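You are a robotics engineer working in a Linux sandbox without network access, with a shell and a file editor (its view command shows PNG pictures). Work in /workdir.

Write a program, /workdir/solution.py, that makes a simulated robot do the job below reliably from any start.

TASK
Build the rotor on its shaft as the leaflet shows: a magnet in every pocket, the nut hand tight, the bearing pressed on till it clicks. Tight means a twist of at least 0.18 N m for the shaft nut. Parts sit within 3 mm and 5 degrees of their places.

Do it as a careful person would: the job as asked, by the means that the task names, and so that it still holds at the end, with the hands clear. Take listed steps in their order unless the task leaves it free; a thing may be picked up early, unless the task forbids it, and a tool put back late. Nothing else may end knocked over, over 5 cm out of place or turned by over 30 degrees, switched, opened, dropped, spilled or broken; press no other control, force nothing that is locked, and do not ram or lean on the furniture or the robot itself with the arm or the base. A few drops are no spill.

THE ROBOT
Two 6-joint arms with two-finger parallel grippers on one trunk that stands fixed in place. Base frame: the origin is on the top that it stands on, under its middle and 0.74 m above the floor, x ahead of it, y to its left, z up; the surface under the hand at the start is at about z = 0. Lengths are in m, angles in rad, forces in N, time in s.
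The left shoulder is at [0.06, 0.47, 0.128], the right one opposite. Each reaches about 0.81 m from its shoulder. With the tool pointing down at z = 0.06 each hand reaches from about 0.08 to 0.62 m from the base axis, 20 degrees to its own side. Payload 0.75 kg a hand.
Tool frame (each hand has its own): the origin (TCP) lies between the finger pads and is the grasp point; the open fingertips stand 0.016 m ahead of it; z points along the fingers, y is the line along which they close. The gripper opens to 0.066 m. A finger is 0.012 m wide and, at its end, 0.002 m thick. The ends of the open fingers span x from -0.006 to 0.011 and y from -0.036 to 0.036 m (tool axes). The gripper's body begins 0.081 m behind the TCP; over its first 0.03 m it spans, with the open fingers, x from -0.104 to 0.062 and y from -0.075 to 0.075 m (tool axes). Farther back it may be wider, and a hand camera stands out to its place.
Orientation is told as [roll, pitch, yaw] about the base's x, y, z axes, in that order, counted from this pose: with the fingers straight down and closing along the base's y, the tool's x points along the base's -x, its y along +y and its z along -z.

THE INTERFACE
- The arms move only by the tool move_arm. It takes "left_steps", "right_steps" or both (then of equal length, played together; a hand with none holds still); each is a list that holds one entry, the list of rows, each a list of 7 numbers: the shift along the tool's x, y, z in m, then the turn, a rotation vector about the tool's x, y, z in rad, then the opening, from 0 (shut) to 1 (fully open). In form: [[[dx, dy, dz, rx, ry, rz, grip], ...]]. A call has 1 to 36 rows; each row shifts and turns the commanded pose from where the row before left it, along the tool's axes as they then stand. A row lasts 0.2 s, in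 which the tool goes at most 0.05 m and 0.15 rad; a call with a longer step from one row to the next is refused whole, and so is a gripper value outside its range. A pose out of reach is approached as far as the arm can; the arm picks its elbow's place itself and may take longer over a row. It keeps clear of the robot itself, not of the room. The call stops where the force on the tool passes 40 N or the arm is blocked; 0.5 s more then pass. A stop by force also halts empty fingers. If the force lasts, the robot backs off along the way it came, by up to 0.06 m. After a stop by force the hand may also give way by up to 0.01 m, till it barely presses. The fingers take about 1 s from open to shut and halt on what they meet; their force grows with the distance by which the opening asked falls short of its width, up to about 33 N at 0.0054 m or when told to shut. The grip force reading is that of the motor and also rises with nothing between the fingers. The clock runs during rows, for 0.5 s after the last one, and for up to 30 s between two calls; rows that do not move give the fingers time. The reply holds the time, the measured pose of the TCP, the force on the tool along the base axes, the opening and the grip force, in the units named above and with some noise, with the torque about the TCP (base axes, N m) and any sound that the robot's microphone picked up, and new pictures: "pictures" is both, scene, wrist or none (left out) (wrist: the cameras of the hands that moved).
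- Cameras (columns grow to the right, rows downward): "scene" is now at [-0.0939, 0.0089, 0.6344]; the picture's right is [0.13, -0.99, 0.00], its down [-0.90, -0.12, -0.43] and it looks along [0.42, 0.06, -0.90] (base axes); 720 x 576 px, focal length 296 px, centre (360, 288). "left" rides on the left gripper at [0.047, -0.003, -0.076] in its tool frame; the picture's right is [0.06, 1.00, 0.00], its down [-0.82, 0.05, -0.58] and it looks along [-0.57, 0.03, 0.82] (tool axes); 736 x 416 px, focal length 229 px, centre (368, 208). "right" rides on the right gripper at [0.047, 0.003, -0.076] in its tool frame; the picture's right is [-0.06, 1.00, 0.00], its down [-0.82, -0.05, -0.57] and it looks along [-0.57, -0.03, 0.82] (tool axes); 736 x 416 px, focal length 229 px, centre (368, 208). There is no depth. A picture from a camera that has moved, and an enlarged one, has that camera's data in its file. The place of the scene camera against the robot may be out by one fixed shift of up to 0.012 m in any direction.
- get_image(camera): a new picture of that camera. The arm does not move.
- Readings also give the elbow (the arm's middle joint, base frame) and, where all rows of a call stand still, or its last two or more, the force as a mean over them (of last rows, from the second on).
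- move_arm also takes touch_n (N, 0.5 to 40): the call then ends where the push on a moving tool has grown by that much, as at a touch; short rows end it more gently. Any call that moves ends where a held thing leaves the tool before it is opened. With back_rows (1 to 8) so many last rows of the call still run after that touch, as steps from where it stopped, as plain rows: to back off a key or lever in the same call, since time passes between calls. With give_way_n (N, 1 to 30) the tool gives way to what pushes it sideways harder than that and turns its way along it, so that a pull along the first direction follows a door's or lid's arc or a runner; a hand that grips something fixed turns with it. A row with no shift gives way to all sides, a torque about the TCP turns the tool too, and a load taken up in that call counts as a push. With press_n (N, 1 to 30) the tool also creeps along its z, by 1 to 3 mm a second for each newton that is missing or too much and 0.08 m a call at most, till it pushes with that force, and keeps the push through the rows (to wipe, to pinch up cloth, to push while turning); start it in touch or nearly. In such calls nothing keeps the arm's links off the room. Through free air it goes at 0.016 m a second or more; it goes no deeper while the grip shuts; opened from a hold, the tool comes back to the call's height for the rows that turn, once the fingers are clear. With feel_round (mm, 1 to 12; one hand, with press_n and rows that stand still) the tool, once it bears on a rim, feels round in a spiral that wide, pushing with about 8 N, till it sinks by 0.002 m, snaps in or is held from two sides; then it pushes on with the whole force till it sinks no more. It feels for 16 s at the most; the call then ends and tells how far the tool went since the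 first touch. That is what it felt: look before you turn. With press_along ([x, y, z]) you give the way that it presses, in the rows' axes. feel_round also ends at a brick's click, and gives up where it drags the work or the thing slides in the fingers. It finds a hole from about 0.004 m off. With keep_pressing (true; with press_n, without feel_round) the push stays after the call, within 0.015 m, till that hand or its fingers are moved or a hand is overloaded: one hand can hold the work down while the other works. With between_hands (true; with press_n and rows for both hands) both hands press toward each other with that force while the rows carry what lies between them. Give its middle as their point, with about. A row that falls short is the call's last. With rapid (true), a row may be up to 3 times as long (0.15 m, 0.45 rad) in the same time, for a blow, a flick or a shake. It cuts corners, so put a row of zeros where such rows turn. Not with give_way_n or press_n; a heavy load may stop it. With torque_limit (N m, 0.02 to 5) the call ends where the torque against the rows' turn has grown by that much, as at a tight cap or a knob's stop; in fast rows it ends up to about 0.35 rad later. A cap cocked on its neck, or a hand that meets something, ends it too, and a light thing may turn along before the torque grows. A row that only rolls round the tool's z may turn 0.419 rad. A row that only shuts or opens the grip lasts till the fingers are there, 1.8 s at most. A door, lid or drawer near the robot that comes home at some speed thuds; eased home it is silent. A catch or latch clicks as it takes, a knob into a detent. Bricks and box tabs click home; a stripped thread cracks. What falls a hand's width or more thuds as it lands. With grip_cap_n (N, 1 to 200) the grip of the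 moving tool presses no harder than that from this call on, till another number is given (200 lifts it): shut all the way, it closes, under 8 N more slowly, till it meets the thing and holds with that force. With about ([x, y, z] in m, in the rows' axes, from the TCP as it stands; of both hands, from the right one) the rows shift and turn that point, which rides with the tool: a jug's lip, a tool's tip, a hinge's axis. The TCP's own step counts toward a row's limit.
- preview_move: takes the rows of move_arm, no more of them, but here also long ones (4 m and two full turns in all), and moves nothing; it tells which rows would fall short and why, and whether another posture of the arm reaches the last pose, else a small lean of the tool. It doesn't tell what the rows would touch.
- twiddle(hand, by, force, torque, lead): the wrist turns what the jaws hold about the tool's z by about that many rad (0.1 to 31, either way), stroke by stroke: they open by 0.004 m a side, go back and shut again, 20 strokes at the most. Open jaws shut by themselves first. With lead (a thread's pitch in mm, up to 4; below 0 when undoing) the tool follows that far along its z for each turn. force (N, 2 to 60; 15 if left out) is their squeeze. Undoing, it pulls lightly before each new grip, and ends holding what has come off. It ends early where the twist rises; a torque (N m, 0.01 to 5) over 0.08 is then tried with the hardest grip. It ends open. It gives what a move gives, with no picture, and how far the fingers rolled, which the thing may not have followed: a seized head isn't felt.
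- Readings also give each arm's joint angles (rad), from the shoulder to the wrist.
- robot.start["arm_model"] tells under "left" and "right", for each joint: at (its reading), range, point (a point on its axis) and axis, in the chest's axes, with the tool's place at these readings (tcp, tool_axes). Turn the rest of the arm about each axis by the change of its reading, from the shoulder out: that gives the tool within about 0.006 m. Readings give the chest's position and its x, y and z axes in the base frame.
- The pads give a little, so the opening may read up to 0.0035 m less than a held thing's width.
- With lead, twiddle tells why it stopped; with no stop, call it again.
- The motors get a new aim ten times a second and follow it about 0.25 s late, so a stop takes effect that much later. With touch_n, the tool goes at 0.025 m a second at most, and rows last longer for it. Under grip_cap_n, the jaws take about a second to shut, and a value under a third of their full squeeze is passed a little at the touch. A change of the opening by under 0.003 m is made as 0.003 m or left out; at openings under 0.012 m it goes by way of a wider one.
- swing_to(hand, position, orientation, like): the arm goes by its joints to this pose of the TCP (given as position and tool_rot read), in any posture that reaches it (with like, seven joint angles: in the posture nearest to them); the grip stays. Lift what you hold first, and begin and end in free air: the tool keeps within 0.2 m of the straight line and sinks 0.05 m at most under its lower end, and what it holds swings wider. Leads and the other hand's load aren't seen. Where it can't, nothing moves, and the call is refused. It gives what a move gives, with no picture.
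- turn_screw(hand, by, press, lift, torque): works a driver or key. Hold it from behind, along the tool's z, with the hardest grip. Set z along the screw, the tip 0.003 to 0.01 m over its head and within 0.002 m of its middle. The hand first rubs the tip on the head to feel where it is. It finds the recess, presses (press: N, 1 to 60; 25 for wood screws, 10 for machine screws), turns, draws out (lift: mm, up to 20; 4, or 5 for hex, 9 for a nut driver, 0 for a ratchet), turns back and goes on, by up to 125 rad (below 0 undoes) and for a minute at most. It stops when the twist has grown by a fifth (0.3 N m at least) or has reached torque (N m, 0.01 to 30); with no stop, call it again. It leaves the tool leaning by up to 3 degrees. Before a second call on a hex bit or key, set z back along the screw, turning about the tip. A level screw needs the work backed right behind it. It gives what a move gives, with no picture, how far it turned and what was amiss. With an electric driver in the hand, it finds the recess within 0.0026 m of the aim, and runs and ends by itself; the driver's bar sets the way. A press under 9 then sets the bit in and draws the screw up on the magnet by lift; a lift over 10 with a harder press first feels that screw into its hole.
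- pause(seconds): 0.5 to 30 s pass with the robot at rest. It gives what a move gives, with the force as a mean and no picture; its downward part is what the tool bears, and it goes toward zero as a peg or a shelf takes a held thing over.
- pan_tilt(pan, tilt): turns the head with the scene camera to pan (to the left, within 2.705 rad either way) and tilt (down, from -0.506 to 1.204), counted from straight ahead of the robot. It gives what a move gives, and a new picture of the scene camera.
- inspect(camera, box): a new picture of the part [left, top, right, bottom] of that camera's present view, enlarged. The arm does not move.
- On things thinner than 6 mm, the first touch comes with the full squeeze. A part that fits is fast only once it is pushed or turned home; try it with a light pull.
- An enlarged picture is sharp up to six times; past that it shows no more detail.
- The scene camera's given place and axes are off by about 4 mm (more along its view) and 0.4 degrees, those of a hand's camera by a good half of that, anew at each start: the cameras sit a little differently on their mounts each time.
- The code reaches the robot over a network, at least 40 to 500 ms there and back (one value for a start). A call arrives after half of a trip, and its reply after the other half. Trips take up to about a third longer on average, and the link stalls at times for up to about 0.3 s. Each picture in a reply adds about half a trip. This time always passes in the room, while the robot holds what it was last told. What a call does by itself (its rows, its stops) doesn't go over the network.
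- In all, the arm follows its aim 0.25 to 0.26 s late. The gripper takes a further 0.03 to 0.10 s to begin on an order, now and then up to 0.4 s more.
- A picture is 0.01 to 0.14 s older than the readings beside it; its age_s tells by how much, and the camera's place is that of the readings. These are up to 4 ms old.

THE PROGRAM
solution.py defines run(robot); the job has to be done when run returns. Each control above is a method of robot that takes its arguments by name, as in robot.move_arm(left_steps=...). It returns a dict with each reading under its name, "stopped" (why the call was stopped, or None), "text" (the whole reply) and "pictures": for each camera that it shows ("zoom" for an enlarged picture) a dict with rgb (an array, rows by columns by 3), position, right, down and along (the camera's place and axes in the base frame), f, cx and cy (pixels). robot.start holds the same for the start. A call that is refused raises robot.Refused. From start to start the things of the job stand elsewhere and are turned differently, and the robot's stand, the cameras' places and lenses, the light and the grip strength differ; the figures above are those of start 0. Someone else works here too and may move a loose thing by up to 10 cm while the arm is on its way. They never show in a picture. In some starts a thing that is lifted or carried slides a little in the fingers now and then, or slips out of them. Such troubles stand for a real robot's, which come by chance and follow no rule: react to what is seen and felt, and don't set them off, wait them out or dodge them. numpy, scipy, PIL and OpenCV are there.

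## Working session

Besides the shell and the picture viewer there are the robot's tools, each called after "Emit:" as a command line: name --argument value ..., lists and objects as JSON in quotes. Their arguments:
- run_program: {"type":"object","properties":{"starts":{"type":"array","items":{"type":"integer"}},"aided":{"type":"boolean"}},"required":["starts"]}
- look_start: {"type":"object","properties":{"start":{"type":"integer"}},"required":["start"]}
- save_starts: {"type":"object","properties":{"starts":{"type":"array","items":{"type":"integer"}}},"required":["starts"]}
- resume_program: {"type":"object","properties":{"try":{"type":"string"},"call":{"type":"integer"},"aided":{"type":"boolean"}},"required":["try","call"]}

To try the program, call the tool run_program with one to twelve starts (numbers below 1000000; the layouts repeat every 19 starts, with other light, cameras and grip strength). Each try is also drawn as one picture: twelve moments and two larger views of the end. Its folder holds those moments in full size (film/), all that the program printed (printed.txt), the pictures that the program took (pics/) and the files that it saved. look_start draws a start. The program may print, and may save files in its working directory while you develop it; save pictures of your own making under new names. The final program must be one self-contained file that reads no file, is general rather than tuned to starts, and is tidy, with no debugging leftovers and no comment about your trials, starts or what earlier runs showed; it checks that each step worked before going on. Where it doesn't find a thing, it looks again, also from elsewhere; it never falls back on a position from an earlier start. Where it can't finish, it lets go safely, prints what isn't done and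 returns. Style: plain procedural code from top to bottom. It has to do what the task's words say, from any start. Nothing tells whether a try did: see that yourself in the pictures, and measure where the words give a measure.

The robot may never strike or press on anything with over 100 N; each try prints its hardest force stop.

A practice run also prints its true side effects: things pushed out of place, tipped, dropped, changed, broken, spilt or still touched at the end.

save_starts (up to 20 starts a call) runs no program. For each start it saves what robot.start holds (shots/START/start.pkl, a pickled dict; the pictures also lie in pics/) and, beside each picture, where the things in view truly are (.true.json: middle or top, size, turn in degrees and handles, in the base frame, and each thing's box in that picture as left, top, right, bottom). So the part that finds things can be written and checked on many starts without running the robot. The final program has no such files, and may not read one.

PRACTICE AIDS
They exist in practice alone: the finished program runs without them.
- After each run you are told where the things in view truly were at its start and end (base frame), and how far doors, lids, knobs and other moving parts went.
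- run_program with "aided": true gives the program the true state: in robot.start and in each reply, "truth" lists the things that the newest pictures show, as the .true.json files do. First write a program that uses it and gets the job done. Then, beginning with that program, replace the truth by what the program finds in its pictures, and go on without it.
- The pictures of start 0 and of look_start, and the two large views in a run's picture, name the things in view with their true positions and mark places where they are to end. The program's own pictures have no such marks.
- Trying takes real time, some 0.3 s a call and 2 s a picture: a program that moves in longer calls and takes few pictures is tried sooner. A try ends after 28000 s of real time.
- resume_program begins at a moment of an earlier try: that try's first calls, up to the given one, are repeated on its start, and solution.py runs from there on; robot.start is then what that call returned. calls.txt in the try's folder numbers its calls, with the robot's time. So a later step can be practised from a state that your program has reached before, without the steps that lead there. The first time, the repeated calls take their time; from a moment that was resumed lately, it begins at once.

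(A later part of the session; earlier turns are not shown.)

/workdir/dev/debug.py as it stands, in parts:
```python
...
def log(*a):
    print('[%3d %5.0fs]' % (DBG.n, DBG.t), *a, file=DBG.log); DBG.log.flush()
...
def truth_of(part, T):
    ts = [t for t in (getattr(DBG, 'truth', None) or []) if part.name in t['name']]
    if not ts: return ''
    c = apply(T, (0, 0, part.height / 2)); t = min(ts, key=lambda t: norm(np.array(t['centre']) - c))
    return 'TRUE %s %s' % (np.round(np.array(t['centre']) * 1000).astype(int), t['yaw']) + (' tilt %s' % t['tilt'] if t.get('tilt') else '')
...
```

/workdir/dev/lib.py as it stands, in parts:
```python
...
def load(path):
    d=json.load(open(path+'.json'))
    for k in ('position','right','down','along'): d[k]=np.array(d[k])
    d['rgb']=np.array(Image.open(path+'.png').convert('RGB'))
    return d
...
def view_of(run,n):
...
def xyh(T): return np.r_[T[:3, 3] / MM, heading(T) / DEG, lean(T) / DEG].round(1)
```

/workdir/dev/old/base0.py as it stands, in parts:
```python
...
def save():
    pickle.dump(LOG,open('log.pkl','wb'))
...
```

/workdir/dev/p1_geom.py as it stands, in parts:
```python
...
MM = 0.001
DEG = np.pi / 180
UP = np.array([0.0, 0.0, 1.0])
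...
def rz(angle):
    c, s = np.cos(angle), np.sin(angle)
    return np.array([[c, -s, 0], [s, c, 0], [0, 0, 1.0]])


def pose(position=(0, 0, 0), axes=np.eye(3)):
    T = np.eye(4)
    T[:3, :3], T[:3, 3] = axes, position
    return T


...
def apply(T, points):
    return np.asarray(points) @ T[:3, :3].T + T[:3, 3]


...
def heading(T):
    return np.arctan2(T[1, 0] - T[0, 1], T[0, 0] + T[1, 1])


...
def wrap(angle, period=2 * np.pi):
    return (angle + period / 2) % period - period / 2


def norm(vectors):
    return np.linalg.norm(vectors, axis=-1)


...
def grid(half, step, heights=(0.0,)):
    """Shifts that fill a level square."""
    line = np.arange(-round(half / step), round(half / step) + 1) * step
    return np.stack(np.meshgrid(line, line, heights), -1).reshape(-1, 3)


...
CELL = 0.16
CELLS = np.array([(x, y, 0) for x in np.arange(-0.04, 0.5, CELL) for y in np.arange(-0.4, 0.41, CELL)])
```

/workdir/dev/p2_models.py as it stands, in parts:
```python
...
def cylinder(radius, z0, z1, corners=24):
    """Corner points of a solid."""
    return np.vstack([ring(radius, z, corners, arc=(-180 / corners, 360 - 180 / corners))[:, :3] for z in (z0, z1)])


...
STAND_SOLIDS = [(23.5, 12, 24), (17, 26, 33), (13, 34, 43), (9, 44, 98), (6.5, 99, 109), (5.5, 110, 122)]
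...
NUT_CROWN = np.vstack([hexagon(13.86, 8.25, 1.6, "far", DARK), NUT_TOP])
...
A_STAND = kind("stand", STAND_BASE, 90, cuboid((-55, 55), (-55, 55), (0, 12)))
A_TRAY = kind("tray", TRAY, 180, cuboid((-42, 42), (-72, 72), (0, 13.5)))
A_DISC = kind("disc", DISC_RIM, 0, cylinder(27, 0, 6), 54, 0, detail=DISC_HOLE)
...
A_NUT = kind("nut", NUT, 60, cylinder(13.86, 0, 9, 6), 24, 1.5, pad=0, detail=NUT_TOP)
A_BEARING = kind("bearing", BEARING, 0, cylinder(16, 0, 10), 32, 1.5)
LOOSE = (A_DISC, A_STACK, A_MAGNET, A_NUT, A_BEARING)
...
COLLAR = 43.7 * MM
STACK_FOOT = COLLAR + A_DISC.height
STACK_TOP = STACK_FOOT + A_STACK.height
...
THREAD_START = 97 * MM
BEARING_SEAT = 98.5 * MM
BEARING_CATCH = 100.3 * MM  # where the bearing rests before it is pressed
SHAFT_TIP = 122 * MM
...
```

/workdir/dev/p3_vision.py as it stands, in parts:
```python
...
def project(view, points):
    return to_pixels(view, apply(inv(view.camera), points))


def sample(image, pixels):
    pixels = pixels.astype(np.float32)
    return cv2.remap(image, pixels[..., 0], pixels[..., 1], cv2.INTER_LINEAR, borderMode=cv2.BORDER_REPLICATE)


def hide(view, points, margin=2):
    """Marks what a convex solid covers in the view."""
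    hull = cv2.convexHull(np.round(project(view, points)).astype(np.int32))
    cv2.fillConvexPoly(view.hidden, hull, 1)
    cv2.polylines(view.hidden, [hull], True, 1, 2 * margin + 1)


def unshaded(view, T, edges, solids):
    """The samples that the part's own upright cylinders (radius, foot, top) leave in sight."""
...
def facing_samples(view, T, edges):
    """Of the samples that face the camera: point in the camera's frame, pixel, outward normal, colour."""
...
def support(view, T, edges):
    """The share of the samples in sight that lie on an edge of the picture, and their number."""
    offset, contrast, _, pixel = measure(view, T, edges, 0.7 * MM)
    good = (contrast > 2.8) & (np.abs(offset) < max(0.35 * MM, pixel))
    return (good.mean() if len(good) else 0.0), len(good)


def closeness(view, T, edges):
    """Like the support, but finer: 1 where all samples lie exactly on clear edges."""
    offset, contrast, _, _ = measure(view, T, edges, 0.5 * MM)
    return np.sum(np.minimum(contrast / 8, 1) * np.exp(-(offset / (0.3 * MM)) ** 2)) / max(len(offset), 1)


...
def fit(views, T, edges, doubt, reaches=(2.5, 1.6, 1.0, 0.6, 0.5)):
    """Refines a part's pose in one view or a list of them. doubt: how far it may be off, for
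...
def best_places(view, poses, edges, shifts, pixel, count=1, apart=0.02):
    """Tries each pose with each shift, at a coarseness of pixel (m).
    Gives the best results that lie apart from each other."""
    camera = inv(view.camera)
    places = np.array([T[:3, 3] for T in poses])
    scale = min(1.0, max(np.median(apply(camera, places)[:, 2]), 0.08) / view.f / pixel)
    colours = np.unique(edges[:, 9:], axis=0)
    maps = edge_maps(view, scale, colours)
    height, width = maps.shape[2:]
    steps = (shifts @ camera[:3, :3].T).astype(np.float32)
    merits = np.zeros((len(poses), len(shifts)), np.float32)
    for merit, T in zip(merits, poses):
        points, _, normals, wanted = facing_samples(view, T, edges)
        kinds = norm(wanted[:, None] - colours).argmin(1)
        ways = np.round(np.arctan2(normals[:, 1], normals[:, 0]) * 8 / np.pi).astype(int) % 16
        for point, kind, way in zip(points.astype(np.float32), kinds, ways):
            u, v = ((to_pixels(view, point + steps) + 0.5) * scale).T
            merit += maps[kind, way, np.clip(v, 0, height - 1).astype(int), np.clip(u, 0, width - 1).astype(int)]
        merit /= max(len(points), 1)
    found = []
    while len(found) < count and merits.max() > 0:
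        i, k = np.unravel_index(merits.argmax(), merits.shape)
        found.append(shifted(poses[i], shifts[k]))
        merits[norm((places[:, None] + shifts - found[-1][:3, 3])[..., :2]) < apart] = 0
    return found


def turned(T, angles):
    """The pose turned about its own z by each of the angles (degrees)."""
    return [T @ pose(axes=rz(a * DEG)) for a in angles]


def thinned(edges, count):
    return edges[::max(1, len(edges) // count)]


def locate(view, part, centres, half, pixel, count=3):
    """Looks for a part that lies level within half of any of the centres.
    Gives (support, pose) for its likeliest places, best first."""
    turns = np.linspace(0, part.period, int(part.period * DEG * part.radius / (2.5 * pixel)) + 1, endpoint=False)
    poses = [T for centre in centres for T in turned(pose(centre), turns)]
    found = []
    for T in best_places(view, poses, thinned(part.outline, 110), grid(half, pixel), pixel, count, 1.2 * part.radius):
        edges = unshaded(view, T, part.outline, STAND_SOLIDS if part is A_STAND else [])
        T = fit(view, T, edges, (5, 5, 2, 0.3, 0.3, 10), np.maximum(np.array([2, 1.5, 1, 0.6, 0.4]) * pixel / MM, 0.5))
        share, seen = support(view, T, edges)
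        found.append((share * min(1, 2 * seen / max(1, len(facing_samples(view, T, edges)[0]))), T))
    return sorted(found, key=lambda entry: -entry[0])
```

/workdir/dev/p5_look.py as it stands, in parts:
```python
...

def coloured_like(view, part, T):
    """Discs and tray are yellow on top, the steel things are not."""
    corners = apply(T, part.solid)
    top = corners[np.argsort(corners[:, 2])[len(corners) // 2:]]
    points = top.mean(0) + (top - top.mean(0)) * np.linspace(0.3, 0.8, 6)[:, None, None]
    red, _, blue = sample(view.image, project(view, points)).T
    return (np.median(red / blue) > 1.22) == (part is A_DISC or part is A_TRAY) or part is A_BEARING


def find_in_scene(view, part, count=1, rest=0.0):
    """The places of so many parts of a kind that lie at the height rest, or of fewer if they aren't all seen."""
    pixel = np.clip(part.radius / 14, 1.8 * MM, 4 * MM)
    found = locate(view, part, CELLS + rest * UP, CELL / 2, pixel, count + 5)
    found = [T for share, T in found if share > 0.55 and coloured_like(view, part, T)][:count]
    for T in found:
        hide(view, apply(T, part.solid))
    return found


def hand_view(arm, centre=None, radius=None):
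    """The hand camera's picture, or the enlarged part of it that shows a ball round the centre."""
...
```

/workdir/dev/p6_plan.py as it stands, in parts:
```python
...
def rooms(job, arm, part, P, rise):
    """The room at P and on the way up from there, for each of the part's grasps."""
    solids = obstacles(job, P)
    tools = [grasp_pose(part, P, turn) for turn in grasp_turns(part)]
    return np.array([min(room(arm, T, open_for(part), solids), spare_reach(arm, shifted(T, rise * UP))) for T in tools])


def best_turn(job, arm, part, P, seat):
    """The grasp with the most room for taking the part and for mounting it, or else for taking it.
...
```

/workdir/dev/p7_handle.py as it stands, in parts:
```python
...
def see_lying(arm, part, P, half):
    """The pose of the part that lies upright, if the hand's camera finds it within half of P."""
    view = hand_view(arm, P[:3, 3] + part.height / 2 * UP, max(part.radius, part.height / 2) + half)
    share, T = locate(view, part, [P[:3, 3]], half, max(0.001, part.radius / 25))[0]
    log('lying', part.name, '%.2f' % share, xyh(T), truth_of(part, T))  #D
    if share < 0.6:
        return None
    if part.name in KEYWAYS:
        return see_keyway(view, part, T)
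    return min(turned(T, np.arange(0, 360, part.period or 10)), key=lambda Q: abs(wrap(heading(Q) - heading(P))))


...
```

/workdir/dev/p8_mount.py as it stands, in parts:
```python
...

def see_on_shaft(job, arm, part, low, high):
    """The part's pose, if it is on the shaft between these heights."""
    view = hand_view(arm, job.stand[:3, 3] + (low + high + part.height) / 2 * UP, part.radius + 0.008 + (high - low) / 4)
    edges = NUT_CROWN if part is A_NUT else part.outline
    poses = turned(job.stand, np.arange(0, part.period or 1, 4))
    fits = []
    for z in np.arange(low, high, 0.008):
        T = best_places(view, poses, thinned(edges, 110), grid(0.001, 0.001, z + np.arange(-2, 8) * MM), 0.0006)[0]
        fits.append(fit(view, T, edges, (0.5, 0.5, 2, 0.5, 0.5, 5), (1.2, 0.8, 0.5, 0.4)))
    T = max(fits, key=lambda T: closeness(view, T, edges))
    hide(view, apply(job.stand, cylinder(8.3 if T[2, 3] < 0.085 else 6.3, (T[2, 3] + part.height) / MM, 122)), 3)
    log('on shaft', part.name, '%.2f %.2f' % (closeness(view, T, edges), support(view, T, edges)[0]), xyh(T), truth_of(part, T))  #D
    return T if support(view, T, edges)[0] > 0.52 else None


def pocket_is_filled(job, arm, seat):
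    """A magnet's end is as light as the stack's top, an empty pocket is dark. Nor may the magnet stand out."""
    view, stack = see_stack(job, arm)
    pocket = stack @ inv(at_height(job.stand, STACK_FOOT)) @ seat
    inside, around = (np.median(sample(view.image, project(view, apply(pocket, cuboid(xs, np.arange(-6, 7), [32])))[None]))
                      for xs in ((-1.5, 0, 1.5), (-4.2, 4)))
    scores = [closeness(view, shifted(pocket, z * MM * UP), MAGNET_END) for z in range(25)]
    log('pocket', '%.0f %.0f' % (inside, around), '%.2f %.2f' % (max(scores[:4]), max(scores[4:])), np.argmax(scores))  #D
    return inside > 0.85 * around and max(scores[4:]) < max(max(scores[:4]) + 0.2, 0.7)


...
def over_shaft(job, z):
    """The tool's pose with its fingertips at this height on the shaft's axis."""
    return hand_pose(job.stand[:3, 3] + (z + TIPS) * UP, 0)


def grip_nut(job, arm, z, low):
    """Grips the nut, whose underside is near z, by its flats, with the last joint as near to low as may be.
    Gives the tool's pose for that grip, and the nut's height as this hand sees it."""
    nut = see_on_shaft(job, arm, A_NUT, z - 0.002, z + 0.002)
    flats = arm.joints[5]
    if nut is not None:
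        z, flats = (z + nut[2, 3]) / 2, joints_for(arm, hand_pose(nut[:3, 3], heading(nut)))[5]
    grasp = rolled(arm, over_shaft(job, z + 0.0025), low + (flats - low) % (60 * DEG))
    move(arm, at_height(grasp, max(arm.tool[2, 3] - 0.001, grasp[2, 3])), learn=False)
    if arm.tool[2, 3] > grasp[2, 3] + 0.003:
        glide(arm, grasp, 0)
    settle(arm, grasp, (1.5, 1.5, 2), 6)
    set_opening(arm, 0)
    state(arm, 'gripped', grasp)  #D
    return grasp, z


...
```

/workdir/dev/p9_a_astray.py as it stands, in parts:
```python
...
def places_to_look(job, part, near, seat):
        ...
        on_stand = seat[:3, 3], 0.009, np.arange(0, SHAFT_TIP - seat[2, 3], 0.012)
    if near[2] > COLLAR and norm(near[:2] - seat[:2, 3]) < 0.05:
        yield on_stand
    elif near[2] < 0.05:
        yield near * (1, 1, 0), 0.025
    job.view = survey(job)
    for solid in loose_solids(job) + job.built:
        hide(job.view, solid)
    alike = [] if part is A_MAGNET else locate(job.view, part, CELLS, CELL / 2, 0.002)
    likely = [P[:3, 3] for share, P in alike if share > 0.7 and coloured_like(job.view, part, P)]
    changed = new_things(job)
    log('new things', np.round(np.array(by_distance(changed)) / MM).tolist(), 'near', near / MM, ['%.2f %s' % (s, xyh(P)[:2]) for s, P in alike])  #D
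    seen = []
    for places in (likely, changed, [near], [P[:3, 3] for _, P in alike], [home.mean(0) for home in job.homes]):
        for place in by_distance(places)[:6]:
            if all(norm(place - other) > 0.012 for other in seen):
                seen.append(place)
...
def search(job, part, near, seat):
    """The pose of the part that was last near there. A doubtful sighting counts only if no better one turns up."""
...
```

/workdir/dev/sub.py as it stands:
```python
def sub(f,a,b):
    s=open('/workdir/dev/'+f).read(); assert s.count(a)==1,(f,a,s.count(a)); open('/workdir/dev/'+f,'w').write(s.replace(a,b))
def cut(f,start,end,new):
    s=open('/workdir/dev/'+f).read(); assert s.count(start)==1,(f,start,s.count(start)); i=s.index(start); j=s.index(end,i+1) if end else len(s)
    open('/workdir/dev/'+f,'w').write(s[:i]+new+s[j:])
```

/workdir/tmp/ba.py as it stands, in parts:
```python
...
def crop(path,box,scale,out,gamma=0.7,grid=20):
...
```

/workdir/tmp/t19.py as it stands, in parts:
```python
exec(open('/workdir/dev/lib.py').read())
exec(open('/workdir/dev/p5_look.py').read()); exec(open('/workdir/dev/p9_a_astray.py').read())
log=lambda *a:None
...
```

```bash
cd /workdir; sed -n 300,345p runs/030_start17/log.txt | sed 's/  */ /g' | cut -c1-230
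```

```text
[376 654s] over z 117.6 [-0.3 -0.1 0.5 0.2 0.1 0.1] F [0.3, -1.75, -0.45] gap 53.4
[377 656s] lower 95.5 z 114.4 [ 0. -0.7 2.7 -0.2 0.1 0.1] F [0.27, -0.49, -0.17] gap 53.4
[378 658s] lower 92.2 z 107.4 [ 1.2 -0.2 -1. 0.1 0.2 0.3] F [0.11, 0.39, -0.17] gap 53.4
[379 660s] lower 85.3 z 100.8 [ 0.7 0.5 -0.6 -0. -0. 0.2] F [0.23, -0.27, -0.92] gap 53.4
[380 662s] lower 81.2 z 99.1 [ 0.7 0.1 1.7 -0.1 -0.1 0. ] F [-0.43, 3.44, 6.99] gap 53.4
[381 664s] lower 79.9 z 99.1 [ 0.8 0.1 3. -0.1 -0. 0. ] F [-0.62, 2.34, 7.92] gap 53.4
[381 664s] reached 82.9
[385 669s] on shaft disc 0.81 0.96 [ 205.5 5.4 81. -179.9 0.2] TRUE [200 0 85] -90.0
[385 669s] ===== nut checkpoint 385
[389 676s] locate nut ['0.83 [277.2 37.9 0.1 5.1]', '0.19 [256. 48.9 -0.3 49.6]', '0.17 [257.9 23.7 -0.2 5.2]']
[389 676s] lying nut 0.83 [277.2 37.9 0.1 5.1 0.1] TRUE [272 32 5] 125.0
[392 680s] locate nut ['0.43 [273.7 38. -0.2 6.2]']
[392 680s] lying nut 0.43 [273.7 38. -0.2 6.2 0. ] TRUE [272 32 5] 125.0
[400 695s] guesses nut [275.27 37.44 -0. ] 0.025 ['0.73 [277.5 37.3 -0.3 5.8 9.1]', '0.73 [277.5 37.3 -0.2 125.5 9.3]']
[405 708s] guesses nut [275.27 37.44 -0. ] 0.025 ['0.69 [277.1 37.5 -0. 5.1 7.4]', '0.68 [ 277.3 37.6 -0.7 -114.2 2.5]']
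[405 708s] look_for nut 0.69 [277.4 37.1 -0.9 6. 7.5] [277. 38. 4.] TRUE [272 32 5] 125.0
[405 708s] fetch left 0.028 [280.4 36.2 13.9 0. 180. ] 35.4 True [0. 0. 0. 6. 7.5]
[412 727s] again 0.65 [ 0.3 0.4 0.4 0.2 -1.6 -1.1] TRUE [272 32 5] 125.0
[415 731s] again 0.66 [ 0.4 -0.1 -0.7 0.8 -0.9 -0.5] TRUE [272 32 5] 125.0
[417 735s] touch z 25.0 [ 0.9 -0.6 2.4 -0.1 0.2 0.4] F [0.69, -0.87, 0.5] gap 35.0
[418 737s] touch z 19.3 [ 0.2 0.7 -0.3 0.1 0. 0.2] F [0.78, -0.37, 0.68] gap 35.0
[419 739s] touch z 17.3 [-0. 1. 0.7 0.2 0.1 0. ] F [-2.01, 5.0, 4.98] gap 34.6
[421 742s] shut z 18.1 [-0.8 2.5 4.5 0.8 0.3 0.1] F [-0.55, 1.03, -0.16] gap 26.2
[422 744s] put at [318.3 -24. 21. 102.1 179.2] [ 319.5 -23.7 1.8 -144. 7.5]
[427 760s] touch z 30.4 [ 0.3 0.3 0.4 -0.1 -0. 0.2] F [-0.1, 0.63, 0.52] gap 26.2
[428 761s] touch z 27.4 [ 0.3 1. 0.4 0. -0.1 0.1] F [0.38, -0.52, 0.63] gap 26.2
[429 763s] touch z 23.0 [-1. 1.1 -1. 0.2 0.3 0.2] F [-1.05, 2.1, 0.31] gap 26.2
[430 765s] touch z 19.2 [ 0.3 1.2 -1.8 0.1 -0.1 0.1] F [0.39, -0.95, 0.48] gap 26.2
[431 767s] touch z 18.0 [-0.8 0.9 0. -0. 0.2 0.1] F [-0.42, 1.3, 0.54] gap 26.2
[432 768s] touch z 17.4 [-0.2 0.3 2.4 -0.2 0.1 0.2] F [-1.14, 0.93, 5.25] gap 26.2
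[440 791s] locate nut ['0.92 [319. -24.7 -0.4 35.2]', '0.09 [302.5 -23.2 1.5 23.3]', '0.08 [338.3 -20.2 1.7 23.9]']
[440 791s] lying nut 0.92 [319. -24.7 -0.4 35.2 0. ] TRUE [314 -30 5] -25.0
[445 798s] locate nut ['0.95 [318.2 -25. -0.8 35.2]']
[445 798s] lying nut 0.95 [318.2 -25. -0.8 35.2 0. ] TRUE [314 -30 5] -25.0
[446 800s] glide z 27.1 [ 1.2 1.7 2.3 0.3 -0.1 -0.3] F [1.11, 1.17, 0.63] gap 35.7
[447 802s] glide z 20.4 [-0.1 -0. -0.5 0.3 -0.1 -0.4] F [0.14, -0.24, 0.52] gap 35.7
[448 803s] glide z 16.6 [-0.2 0. -0.4 -0.1 -0. -0.2] F [-1.86, -3.12, 1.52] gap 35.7
[448 803s] settled z 16.6 [-0.2 0. -0.4 -0.1 -0. -0.2] F [-1.86, -3.12, 1.52] gap 35.7
[449 805s] shut z 16.6 [ 0. 0.4 -0.4 -0. -0.1 -0.2] F [-1.55, -2.89, 0.44] gap 23.2
[450 805s] held nut 0.91 0.96 [-0.4 -0.2 -0.3 -0. 0. -0. ] in hand [-0.3 -0.17 17.17] at [ 318.1 -24.3 -0.5 -144.8 0.1] TRUE [315 -30 5] -25.0
[458 826s] touch z 26.3 [ 0.5 0.4 0.1 0.1 -0.2 -0.1] F [-0.29, -1.23, 0.5] gap 23.2
[459 827s] touch z 24.3 [ 0.6 0.5 1.1 -0.1 -0.2 -0.1] F [0.03, 0.1, 0.99] gap 23.2
[460 829s] touch z 21.2 [ 0.4 0.6 1. 0.2 -0.3 0.1] F [0.21, 0.38, 0.93] gap 23.2
[461 831s] touch z 18.6 [ 0.3 0.9 1.4 0.2 -0.3 0.1] F [0.15, 0.52, 0.76] gap 23.2
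[462 833s] touch z 17.6 [ 0.4 0.5 3.4 0.1 -0.3 0.2] F [-0.25, -2.5, 12.6] gap 23.2
[469 845s] locate nut ['0.86 [104.8 -47.4 0.4 0.2]', '0.11 [ 90.6 -56.2 0.4 10.8]', '0.04 [ 99.3 -31.3 0. 41.7]']
```

```bash
cd /workdir; python3 dev/show.py 030_start17 389 392 -c 2 -s 0.9 -k 1
```

```text
(no output)
```

View /workdir/tmp/m.png

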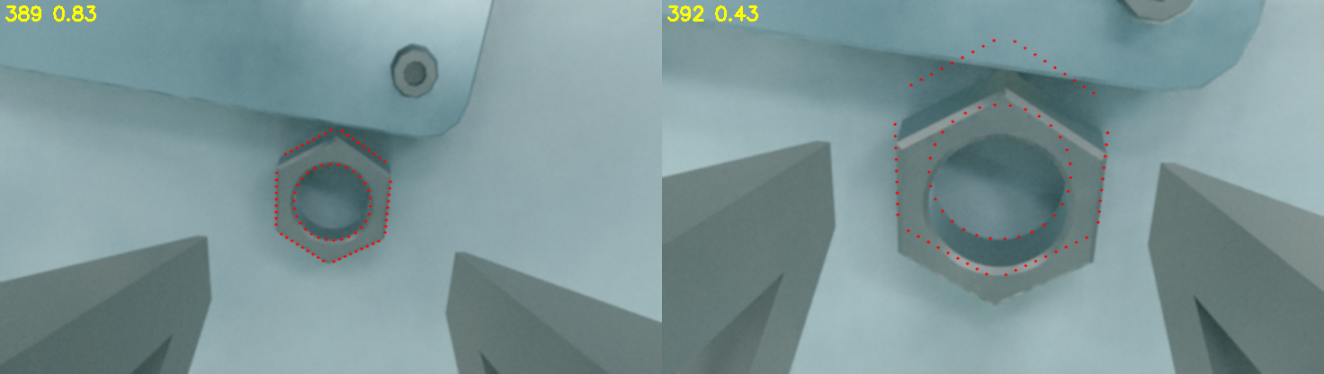

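```bash
cd /workdir; cat > tmp/t24.py <<'EOF'
import pickle,glob
src=''.join(open(f).read() for f in sorted(glob.glob('/workdir/dev/p[1-9]_*.py')))
exec('\n'.join(l for l in src.split('\n') if not l.endswith('  #D')))
np.set_printoptions(precision=3,suppress=True,linewidth=200)
def load_job(run,n):
    ck=pickle.load(open('/workdir/runs/%s/ck_%d.pkl'%(run,n),'rb'))
    job=SimpleNamespace(**ck['rest'],arms=[SimpleNamespace(**a) for a in ck['arms']],last=None)
    for k in ('view','first_view'):
        v=pickle.load(open('/workdir/runs/%s/%s'%(run,ck['extra'][k]),'rb')); v.image=v.image.astype(np.float32); setattr(job,k,v)
    return job
if __name__=='__main__':
    job=load_job('030_start17',385)
    P=pose((0.3195,-0.0237,0),rz(-144*DEG)); job.lying['nut']=[P]
    seat=job.stand@pose(THREAD_START*UP)
    for arm in job.arms:
        print(arm.name,rooms(job,arm,A_NUT,P,0.025),rooms(job,arm,A_NUT,seat,SHAFT_TIP+0.006-seat[2,3]),best_turn(job,arm,A_NUT,P,seat))
    print([ (s.min(0),s.max(0)) for s in job.sheets], job.lying)
EOF
python3 tmp/t24.py | cut -c1-400; sed -n 345,365p runs/030_start17/log.txt | sed 's/  */ /g' | cut -c1-200
```

```text
left [-0.003 -0.007 -0.031 -0.016 -0.007  0.001] [0.03  0.03  0.03  0.03  0.03  0.008] (np.float64(5.235987755982989), np.float64(0.001364179632916629), np.float64(0.001364179632916629))
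right [-0.003 -0.007 -0.031 -0.016 -0.007  0.001] [0.03  0.012 0.03  0.03  0.03  0.03 ] (np.float64(5.235987755982989), np.float64(0.001364179632916629), np.float64(0.001364179632916629))
[(array([ 0.336, -0.508,  0.   ]), array([0.748, 0.124, 0.   ])), (array([0.308, 0.352, 0.   ]), array([0.624, 0.584, 0.   ]))] {'stand': [array([[ 1.   , -0.002, -0.001,  0.205],
       [ 0.002,  1.   ,  0.   ,  0.005],
       [ 0.001, -0.   ,  1.   , -0.002],
       [ 0.   ,  0.   ,  0.   ,  1.   ]])], 'tray': [array([[ 1.   , -0.002, -0.   ,  0.206],
       [ 0.002,  1.   , -0.002, -0.185],
       [ 0.   ,  0.002,  1.   , -0.002],
       [ 0.   ,  0.   ,  0.   ,  1.   ]])], 'disc': [], 'stack': [], 'bearing': [array([[ 1.   , -0.   ,  0.001,  0.024],
       [ 0.   ,  1.   , -0.001, -0.104],
       [-0.001,  0.001,  1.   , -0.001],
       [ 0.   ,  0.   ,  0.   ,  1.   ]])], 'nut': [array([[-0.809,  0.588,  0.   ,  0.32 ],
       [-0.588, -0.809,  0.   , -0.024],
       [ 0.   ,  0.   ,  1.   ,  0.   ],
       [ 0.   ,  0.   ,  0.   ,  1.   ]])], 'magnet': []}
[469 845s] locate nut ['0.86 [104.8 -47.4 0.4 0.2]', '0.11 [ 90.6 -56.2 0.4 10.8]', '0.04 [ 99.3 -31.3 0. 41.7]']
[469 845s] lying nut 0.86 [104.8 -47.4 0.4 0.2 0.1] TRUE [100 -52 5] -180.0
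[474 852s] locate nut ['0.90 [104.7 -47.8 0.6 0.1]']
[474 852s] lying nut 0.90 [104.7 -47.8 0.6 0.1 0.1] TRUE [100 -52 5] -180.0
[475 855s] glide z 26.7 [-0.1 0.2 -0.2 0.1 -0.1 0. ] F [0.28, 0.72, 0.9] gap 36.1
[476 856s] glide z 21.9 [ 0.1 0.4 -0.7 0.2 0.3 -0.5] F [0.07, 0.29, 1.2] gap 36.1
[477 858s] glide z 17.7 [ 0.4 -0.7 -0.7 -0.4 -0.2 -0.1] F [0.24, -1.18, 3.77] gap 35.9
[477 858s] settled z 17.7 [ 0.4 -0.7 -0.7 -0.4 -0.2 -0.1] F [0.24, -1.18, 3.77] gap 35.9
[478 859s] shut z 17.9 [ 0.2 0.3 -0.5 -0.2 -0.2 0.2] F [0.32, -0.99, 3.51] gap 23.4
[479 859s] held nut 0.87 0.94 [ 0.3 -0.2 -0. -0.1 -0.1 -0.4] in hand [ 0.6 -0.16 17.29] at [104.4 -47.7 0.6 60.5 0.2] TRUE [100 -52 5] -180.0
[484 870s] held nut 0.80 0.86 [-0.2 -0. 0.3 -0.1 -0.2 0.2] in hand [ 0.44 -0.17 17.55] at [204.6 6.6 144.2 179.9 0.5] TRUE [200 1 149] -60.0
[485 872s] glide z 154.1 [-1.4 -0.1 -3.1 0.1 0.2 0.1] F [0.62, 2.2, 0.77] gap 23.4
[486 874s] glide z 154.2 [-1.2 -0.6 1.6 0. 0.2 0.3] F [-0.92, -2.32, -1.12] gap 23.4
[487 875s] glide z 149.0 [ 1.6 0.9 0.9 0.4 -0.1 0. ] F [-0.01, 0.31, 0.5] gap 23.4
[488 877s] glide z 143.2 [-0.1 -0.4 -0.3 -0.1 0.1 0.3] F [0.76, 1.93, 0.52] gap 23.4
[489 878s] glide z 137.8 [-0.1 -0.4 -0.5 0.1 0. 0.3] F [0.99, 2.51, 0.4] gap 23.4
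[490 880s] glide z 135.0 [-0.1 -0.4 1.7 -0.2 0. -0.1] F [0.03, -0.87, 0.51] gap 23.4
[491 881s] glide z 130.2 [ 0.2 0.6 1.8 0.2 -0.1 -0.1] F [0.46, 1.49, 0.35] gap 23.4
[492 882s] glide z 124.1 [-0. 0.5 0.6 0.3 -0. 0.3] F [0.35, 0.43, 0.97] gap 23.4
[493 884s] glide z 118.5 [-0. 0.5 -0. 0.1 0. -0.1] F [0.02, 0.21, 1.03] gap 23.4
[493 884s] over z 118.5 [-0. 0.5 -0. 0.1 0. -0.1] F [0.02, 0.21, 1.03] gap 23.4
```

```bash
cd /workdir; ls runs/030_start9/*.jpg; grep -n "look_for\|fetch\|SLIP\|TROUBLE\|new things\|stopped\|40 N" runs/030_start9/log.txt | sed 's/  */ /g' | cut -c1-220; python3 - <<'EOF'
from PIL import Image
import glob
f=sorted(glob.glob('/workdir/runs/030_start9/scene_*.jpg'))
im=Image.open(f[-1]); print(im.size)
im.crop((500,500,1900,1500)).save('/workdir/tmp/m.png')
EOF
```

```text
runs/030_start9/scene_010.jpg
runs/030_start9/scene_297.jpg
212:[285 457s] >> move_arm ['heard: thud', 'stopped in row 6 (right hand): the held thing left the tool; the commanded pose is now the measured one']
213:[285 457s] SLIPPED [ 170.3 -181.7 173.5 171.4 179.6]
214:[297 467s] new things [[212.0, -202.0, 0.0], [145.0, -82.0, 0.0], [149.0, -21.0, 0.0], [105.0, 70.0, 0.0], [201.0, 148.0, 0.0], [104.0, 491.0, 0.0]] near [ 170.32 -181.71 173.5 ] []
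217:[306 491s] look_for magnet 0.33 [ 197.3 -208.2 8. 18.3 19.7] [ 203. -207. 23.] TRUE [ 203 -203 11] 112.0 tilt 116
220:[316 519s] look_for magnet 0.40 [ 156.6 -107.5 10.6 99.4 65.4] [ 171. -109. 17.] TRUE [150 -71 66] 0.0
223:[327 558s] look_for magnet 0.30 [118.4 -1. 14.1 148.1 27.3] [126. 1. 28.] TRUE [168 -40 66] -61.0
226:[337 588s] look_for magnet 0.57 [135.3 75.7 0.4 171.4 90.3] [119. 76. 0.] TRUE [ 203 -203 11] 112.0 tilt 116
227:[337 588s] fetch right 0.022 [119.3 79.3 13. 0. 180. ] 44.0 False [ 0. 0. 0. 8.1 89.7]
236:[354 620s] >> move_arm ['stopped in row 5 (right hand): the force on the tool passed its limit at 48 N (the readings are from after the stop); the commanded pose is now the measured one']
238:[355 622s] >> move_arm ['stopped in row 3 (right hand): the force on the tool passed its limit at 44 N (the readings are from after the stop); the commanded pose is now the measured one']
239:[356 623s] >> move_arm ['stopped in row 3 (right hand): the force on the tool passed its limit at 47 N (the readings are from after the stop); the commanded pose is now the measured one']
240:[357 624s] >> move_arm ['stopped in row 3 (right hand): the force on the tool passed its limit at 45 N (the readings are from after the stop); the commanded pose is now the measured one']
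241:[357 624s] TROUBLE Trouble("something is in the right hand's way") Traceback (most recent call last):
252: P = fetch(job, part, P)
253: File "solution.py", line 1605, in fetch
262:[358 626s] >> move_arm ['stopped in row 3 (right hand): the force on the tool passed its limit at 46 N (the readings are from after the stop); the commanded pose is now the measured one']
263:[359 627s] >> move_arm ['stopped in row 3 (right hand): the force on the tool passed its limit at 45 N (the readings are from after the stop); the commanded pose is now the measured one']
264:[360 628s] >> move_arm ['stopped in row 3 (right hand): the force on the tool passed its limit at 47 N (the readings are from after the stop); the commanded pose is now the measured one']
(2160, 1728)
```

View /workdir/tmp/m.png

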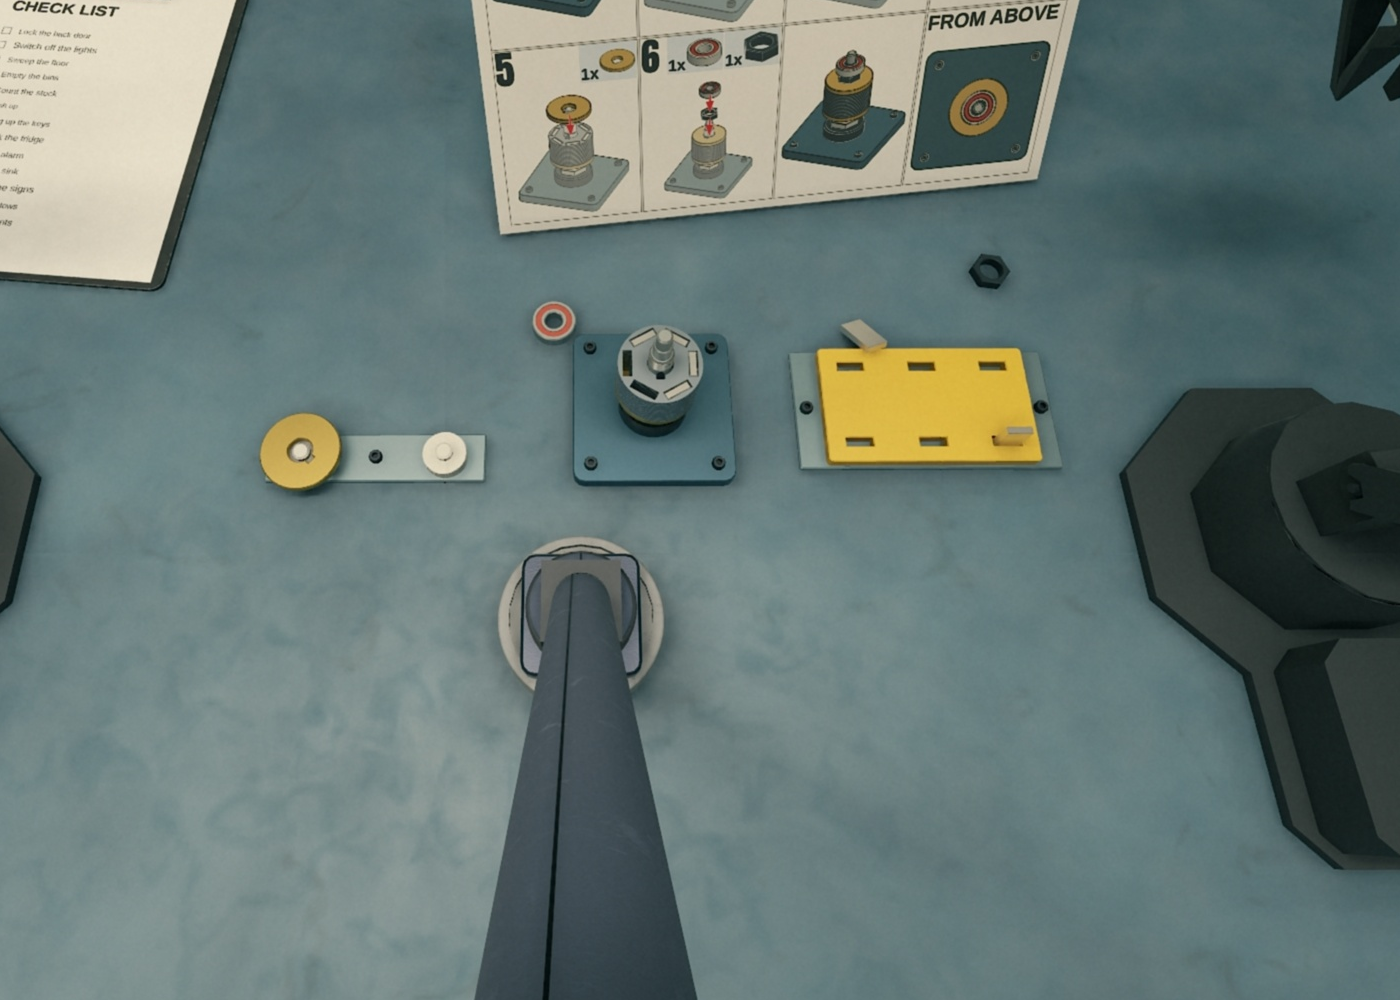

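```bash
cd /workdir; mkdir -p dev/old/v6; cp dev/p*.py dev/old/v6/; cat > tmp/e1.py <<'EOF'
exec(open('/workdir/dev/sub.py').read())
# vision
sub('p3_vision.py',"merits[norm((places[:, None] + shifts - found[-1][:3, 3])[..., :2]) < apart] = 0","merits[norm(places[:, None] + shifts - found[-1][:3, 3]) < apart] = 0")
cut('p3_vision.py','def locate(',None,'''def locate(view, part, centres, half, pixel, count):
    """Looks for a part that lies level within half of any of the centres.
    Gives (support, pose) for so many of its likeliest places, best first."""
    turns = np.linspace(0, part.period, int(part.period * DEG * part.radius / (2.5 * pixel)) + 1, endpoint=False)
    poses = [T for centre in centres for T in turned(pose(centre), turns)]
    apart = 1.2 * part.radius if len(centres) > 1 else 0.0025
    found = []
    for T in best_places(view, poses, thinned(part.outline, 110), grid(half, pixel), pixel, count, apart):
        edges = unshaded(view, T, part.outline, STAND_SOLIDS if part is A_STAND else [])
        T = fit(view, T, edges, (5, 5, 2, 0.3, 0.3, 10), np.maximum(np.array([2, 1.5, 1, 0.6, 0.4]) * pixel / MM, 0.5))
        share, seen = support(view, T, edges)
        found.append((share * min(1, 2 * seen / max(1, len(facing_samples(view, T, edges)[0]))), T))
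    return sorted(found, key=lambda entry: -entry[0])


def closest_fit(view, poses, edges, shifts, doubt):
    """Of all these poses with all these small shifts, the one that fits best once it is refined."""
    starts = best_places(view, poses, thinned(edges, 110), shifts, 0.0006, 10, 0.0021)
    return max((fit(view, T, edges, doubt, (1.3, 0.9, 0.6, 0.5, 0.4)) for T in starts), key=lambda T: closeness(view, T, edges))


''')
sub('p7_handle.py',"half, max(0.001, part.radius / 25))[0]","half, max(0.001, part.radius / 25), 6)[0]")
sub('p9_a_astray.py',"locate(job.view, part, CELLS, CELL / 2, 0.002)","locate(job.view, part, CELLS, CELL / 2, 0.002, 3)")
cut('p5_look.py','def coloured_like','def find_in_scene','''def coloured_like(view, part, T):
    """Discs and tray are yellow, the steel things are not."""
    corners = apply(T, part.solid)
    points = corners.mean(0) + (corners - corners.mean(0)) * np.linspace(0.55, 0.85, 6)[:, None, None]
    red, _, blue = sample(view.image, project(view, points)).T
    return (np.median(red / blue) > 1.22) == (part is A_DISC or part is A_TRAY) or part is A_BEARING


''')
# on the shaft
cut('p8_mount.py','def see_on_shaft','def pocket_is_filled','''def see_on_shaft(job, arm, part, low, high):
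    """The part's pose, if it is on the shaft between these heights."""
    view = hand_view(arm, job.stand[:3, 3] + (low + high + part.height) / 2 * UP, part.radius + 0.008 + (high - low) / 4)
    hide(view, apply(job.stand, cylinder(6.3, min((high + part.height) / MM, 112), 122)), 3)
    edges = NUT_CROWN if part is A_NUT else part.outline
    poses = turned(job.stand, np.arange(0, part.period or 1, 4))
    T = closest_fit(view, poses, edges, grid(0.002, 0.001, np.arange(low, high, MM)), (1, 1, 1.5, 0.3, 0.3, 5))
    hide(view, apply(job.stand, cylinder(8.3 if T[2, 3] < 0.085 else 6.3, (T[2, 3] + part.height) / MM, 122)), 3)
    log('on shaft', part.name, '%.2f %.2f' % (closeness(view, T, edges), support(view, T, edges)[0]), xyh(T), truth_of(part, T))  #D
    return T if support(view, T, edges)[0] > 0.52 else None


''')
sub('p8_mount.py',"inside > 0.85 * around","inside > 0.7 * around")
sub('p8_mount.py',"over_shaft(job, z + 0.0025)","over_shaft(job, z + 0.0035)")
sub('p8_mount.py',"see_on_shaft(job, arm, A_NUT, z - 0.002, z + 0.002)","see_on_shaft(job, arm, A_NUT, z - 0.004, z + 0.005)")
EOF
python3 tmp/e1.py; cat > tmp/t25.py <<'EOF'
exec(open('/workdir/dev/lib.py').read())
import re
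PARTS={p.name:p for p in LOOSE}
def nums(s): return np.array([float(x) for x in s.split()])
rows=[]
for run in sorted(glob.glob('runs/028_*')+glob.glob('runs/030_*')):
    L=open(run+'/log.txt').read(); run=run[5:]
    stand=nums(re.search(r'\] stand \[([^\]]*)\]',L).group(1))
    for sec in L.split('===== ')[1:]:
      for m in re.finditer(r'\[ *(\d+) +\d+s\] on shaft (\w+) (\S+) (\S+) \[([^\]]*)\] TRUE \[([^\]]*)\] (\S+)',sec):
        part=PARTS[m.group(2)]
        rows.append((sec[:4],part,run,int(m.group(1)),pose((stand[0]*MM,stand[1]*MM,0),rz(stand[3]*DEG)),nums(m.group(5)),nums(m.group(6))[2]-part.height/2/MM,float(m.group(7)),float(m.group(4))))
LOW={'firs':COLLAR,'stac':STACK_FOOT,'seco':STACK_TOP,'nut ':THREAD_START,'bear':BEARING_CATCH,'pres':BEARING_SEAT}
for name in sys.argv[1:]:
    out=[]; t0=time.time()
    R=[r for r in rows if r[0].strip()==name]
    if name=='tigh': R=R[::2]
    for sec,part,run,n,stand,old,z,yaw,sup in R:
        view=view_of(run,n)[0]
        low,high=(z*MM-0.004,z*MM+0.005) if sec=='tigh' else (LOW[sec]-0.002,0.112)
        hide(view, apply(stand, cylinder(6.3, min((high + part.height) / MM, 112), 122)), 3)
        edges = NUT_CROWN if part is A_NUT else part.outline
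        T = closest_fit(view, turned(stand, np.arange(0, part.period or 1, 4)), edges, grid(0.002, 0.001, np.arange(low, high, MM)), (1, 1, 1.5, 0.3, 0.3, 5))
        hide(view, apply(stand, cylinder(8.3 if T[2, 3] < 0.085 else 6.3, (T[2, 3] + part.height) / MM, 122)), 3)
        out.append((T[2,3]/MM-z,old[2]-z,wrap(heading(T)/DEG-yaw,60)*(part is A_NUT),support(view,T,edges)[0],sup,T[2,3]/MM))
    o=np.array(out); print(name,len(o),'%.1fs'%((time.time()-t0)/len(o)),'mean',o.mean(0),'sd',o.std(0),'min',o.min(0),'max',o.max(0))
EOF
(python3 tmp/t25.py firs stac seco nut bear pres > tmp/o1.txt &  python3 tmp/t25.py tigh > tmp/o2.txt; wait); cat tmp/o1.txt tmp/o2.txt
```

```text
firs 18 0.1s mean [-1.83 -1.82  0.    1.    1.   42.17] sd [0.54 0.51 0.   0.01 0.01 0.54] min [-2.69 -2.7   0.    0.98  0.95 41.31] max [-0.34 -0.6   0.    1.    1.   43.66]
stac 18 0.4s mean [-0.96 -0.84  0.    0.97  0.98 49.04] sd [0.29 0.37 0.   0.01 0.01 0.29] min [-1.52 -1.5   0.    0.95  0.95 48.48] max [-0.23 -0.1   0.    1.    1.   49.77]
seco 17 0.1s mean [-1.72 -1.71  0.    0.98  0.98 80.28] sd [0.41 0.45 0.   0.04 0.03 0.41] min [-2.54 -2.5  -0.    0.86  0.91 79.46] max [-0.7 -0.5 -0.   1.   1.  81.3]
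nut 18 0.1s mean [-1.27  0.58 -0.04  0.84  0.69 96.23] sd [0.56 2.04 0.33 0.07 0.13 0.56] min [-2.39 -2.   -0.53  0.68  0.5  95.11] max [-0.39  3.7   0.48  1.    1.   97.11]
bear 16 0.1s mean [-0.03 -0.01  0.    1.    1.   99.97] sd [0.44 0.44 0.   0.01 0.   0.44] min [-0.7  -0.8  -0.    0.98  0.99 99.3 ] max [  0.6   0.8  -0.    1.    1.  100.6]
pres 16 0.1s mean [-0.16 -0.19  0.    1.    1.   98.84] sd [0.44 0.46 0.   0.01 0.   0.44] min [-0.9  -0.9  -0.    0.98  0.99 98.1 ] max [ 0.44  0.6  -0.    1.    1.   99.44]
tigh 65 0.1s mean [-1.03 -0.63 -0.02  0.86  0.84 92.2 ] sd [0.94 1.17 0.31 0.1  0.12 2.76] min [-3.22 -3.1  -0.54  0.65  0.56 87.23] max [ 2.39  2.3   0.92  1.    1.   99.89]
```

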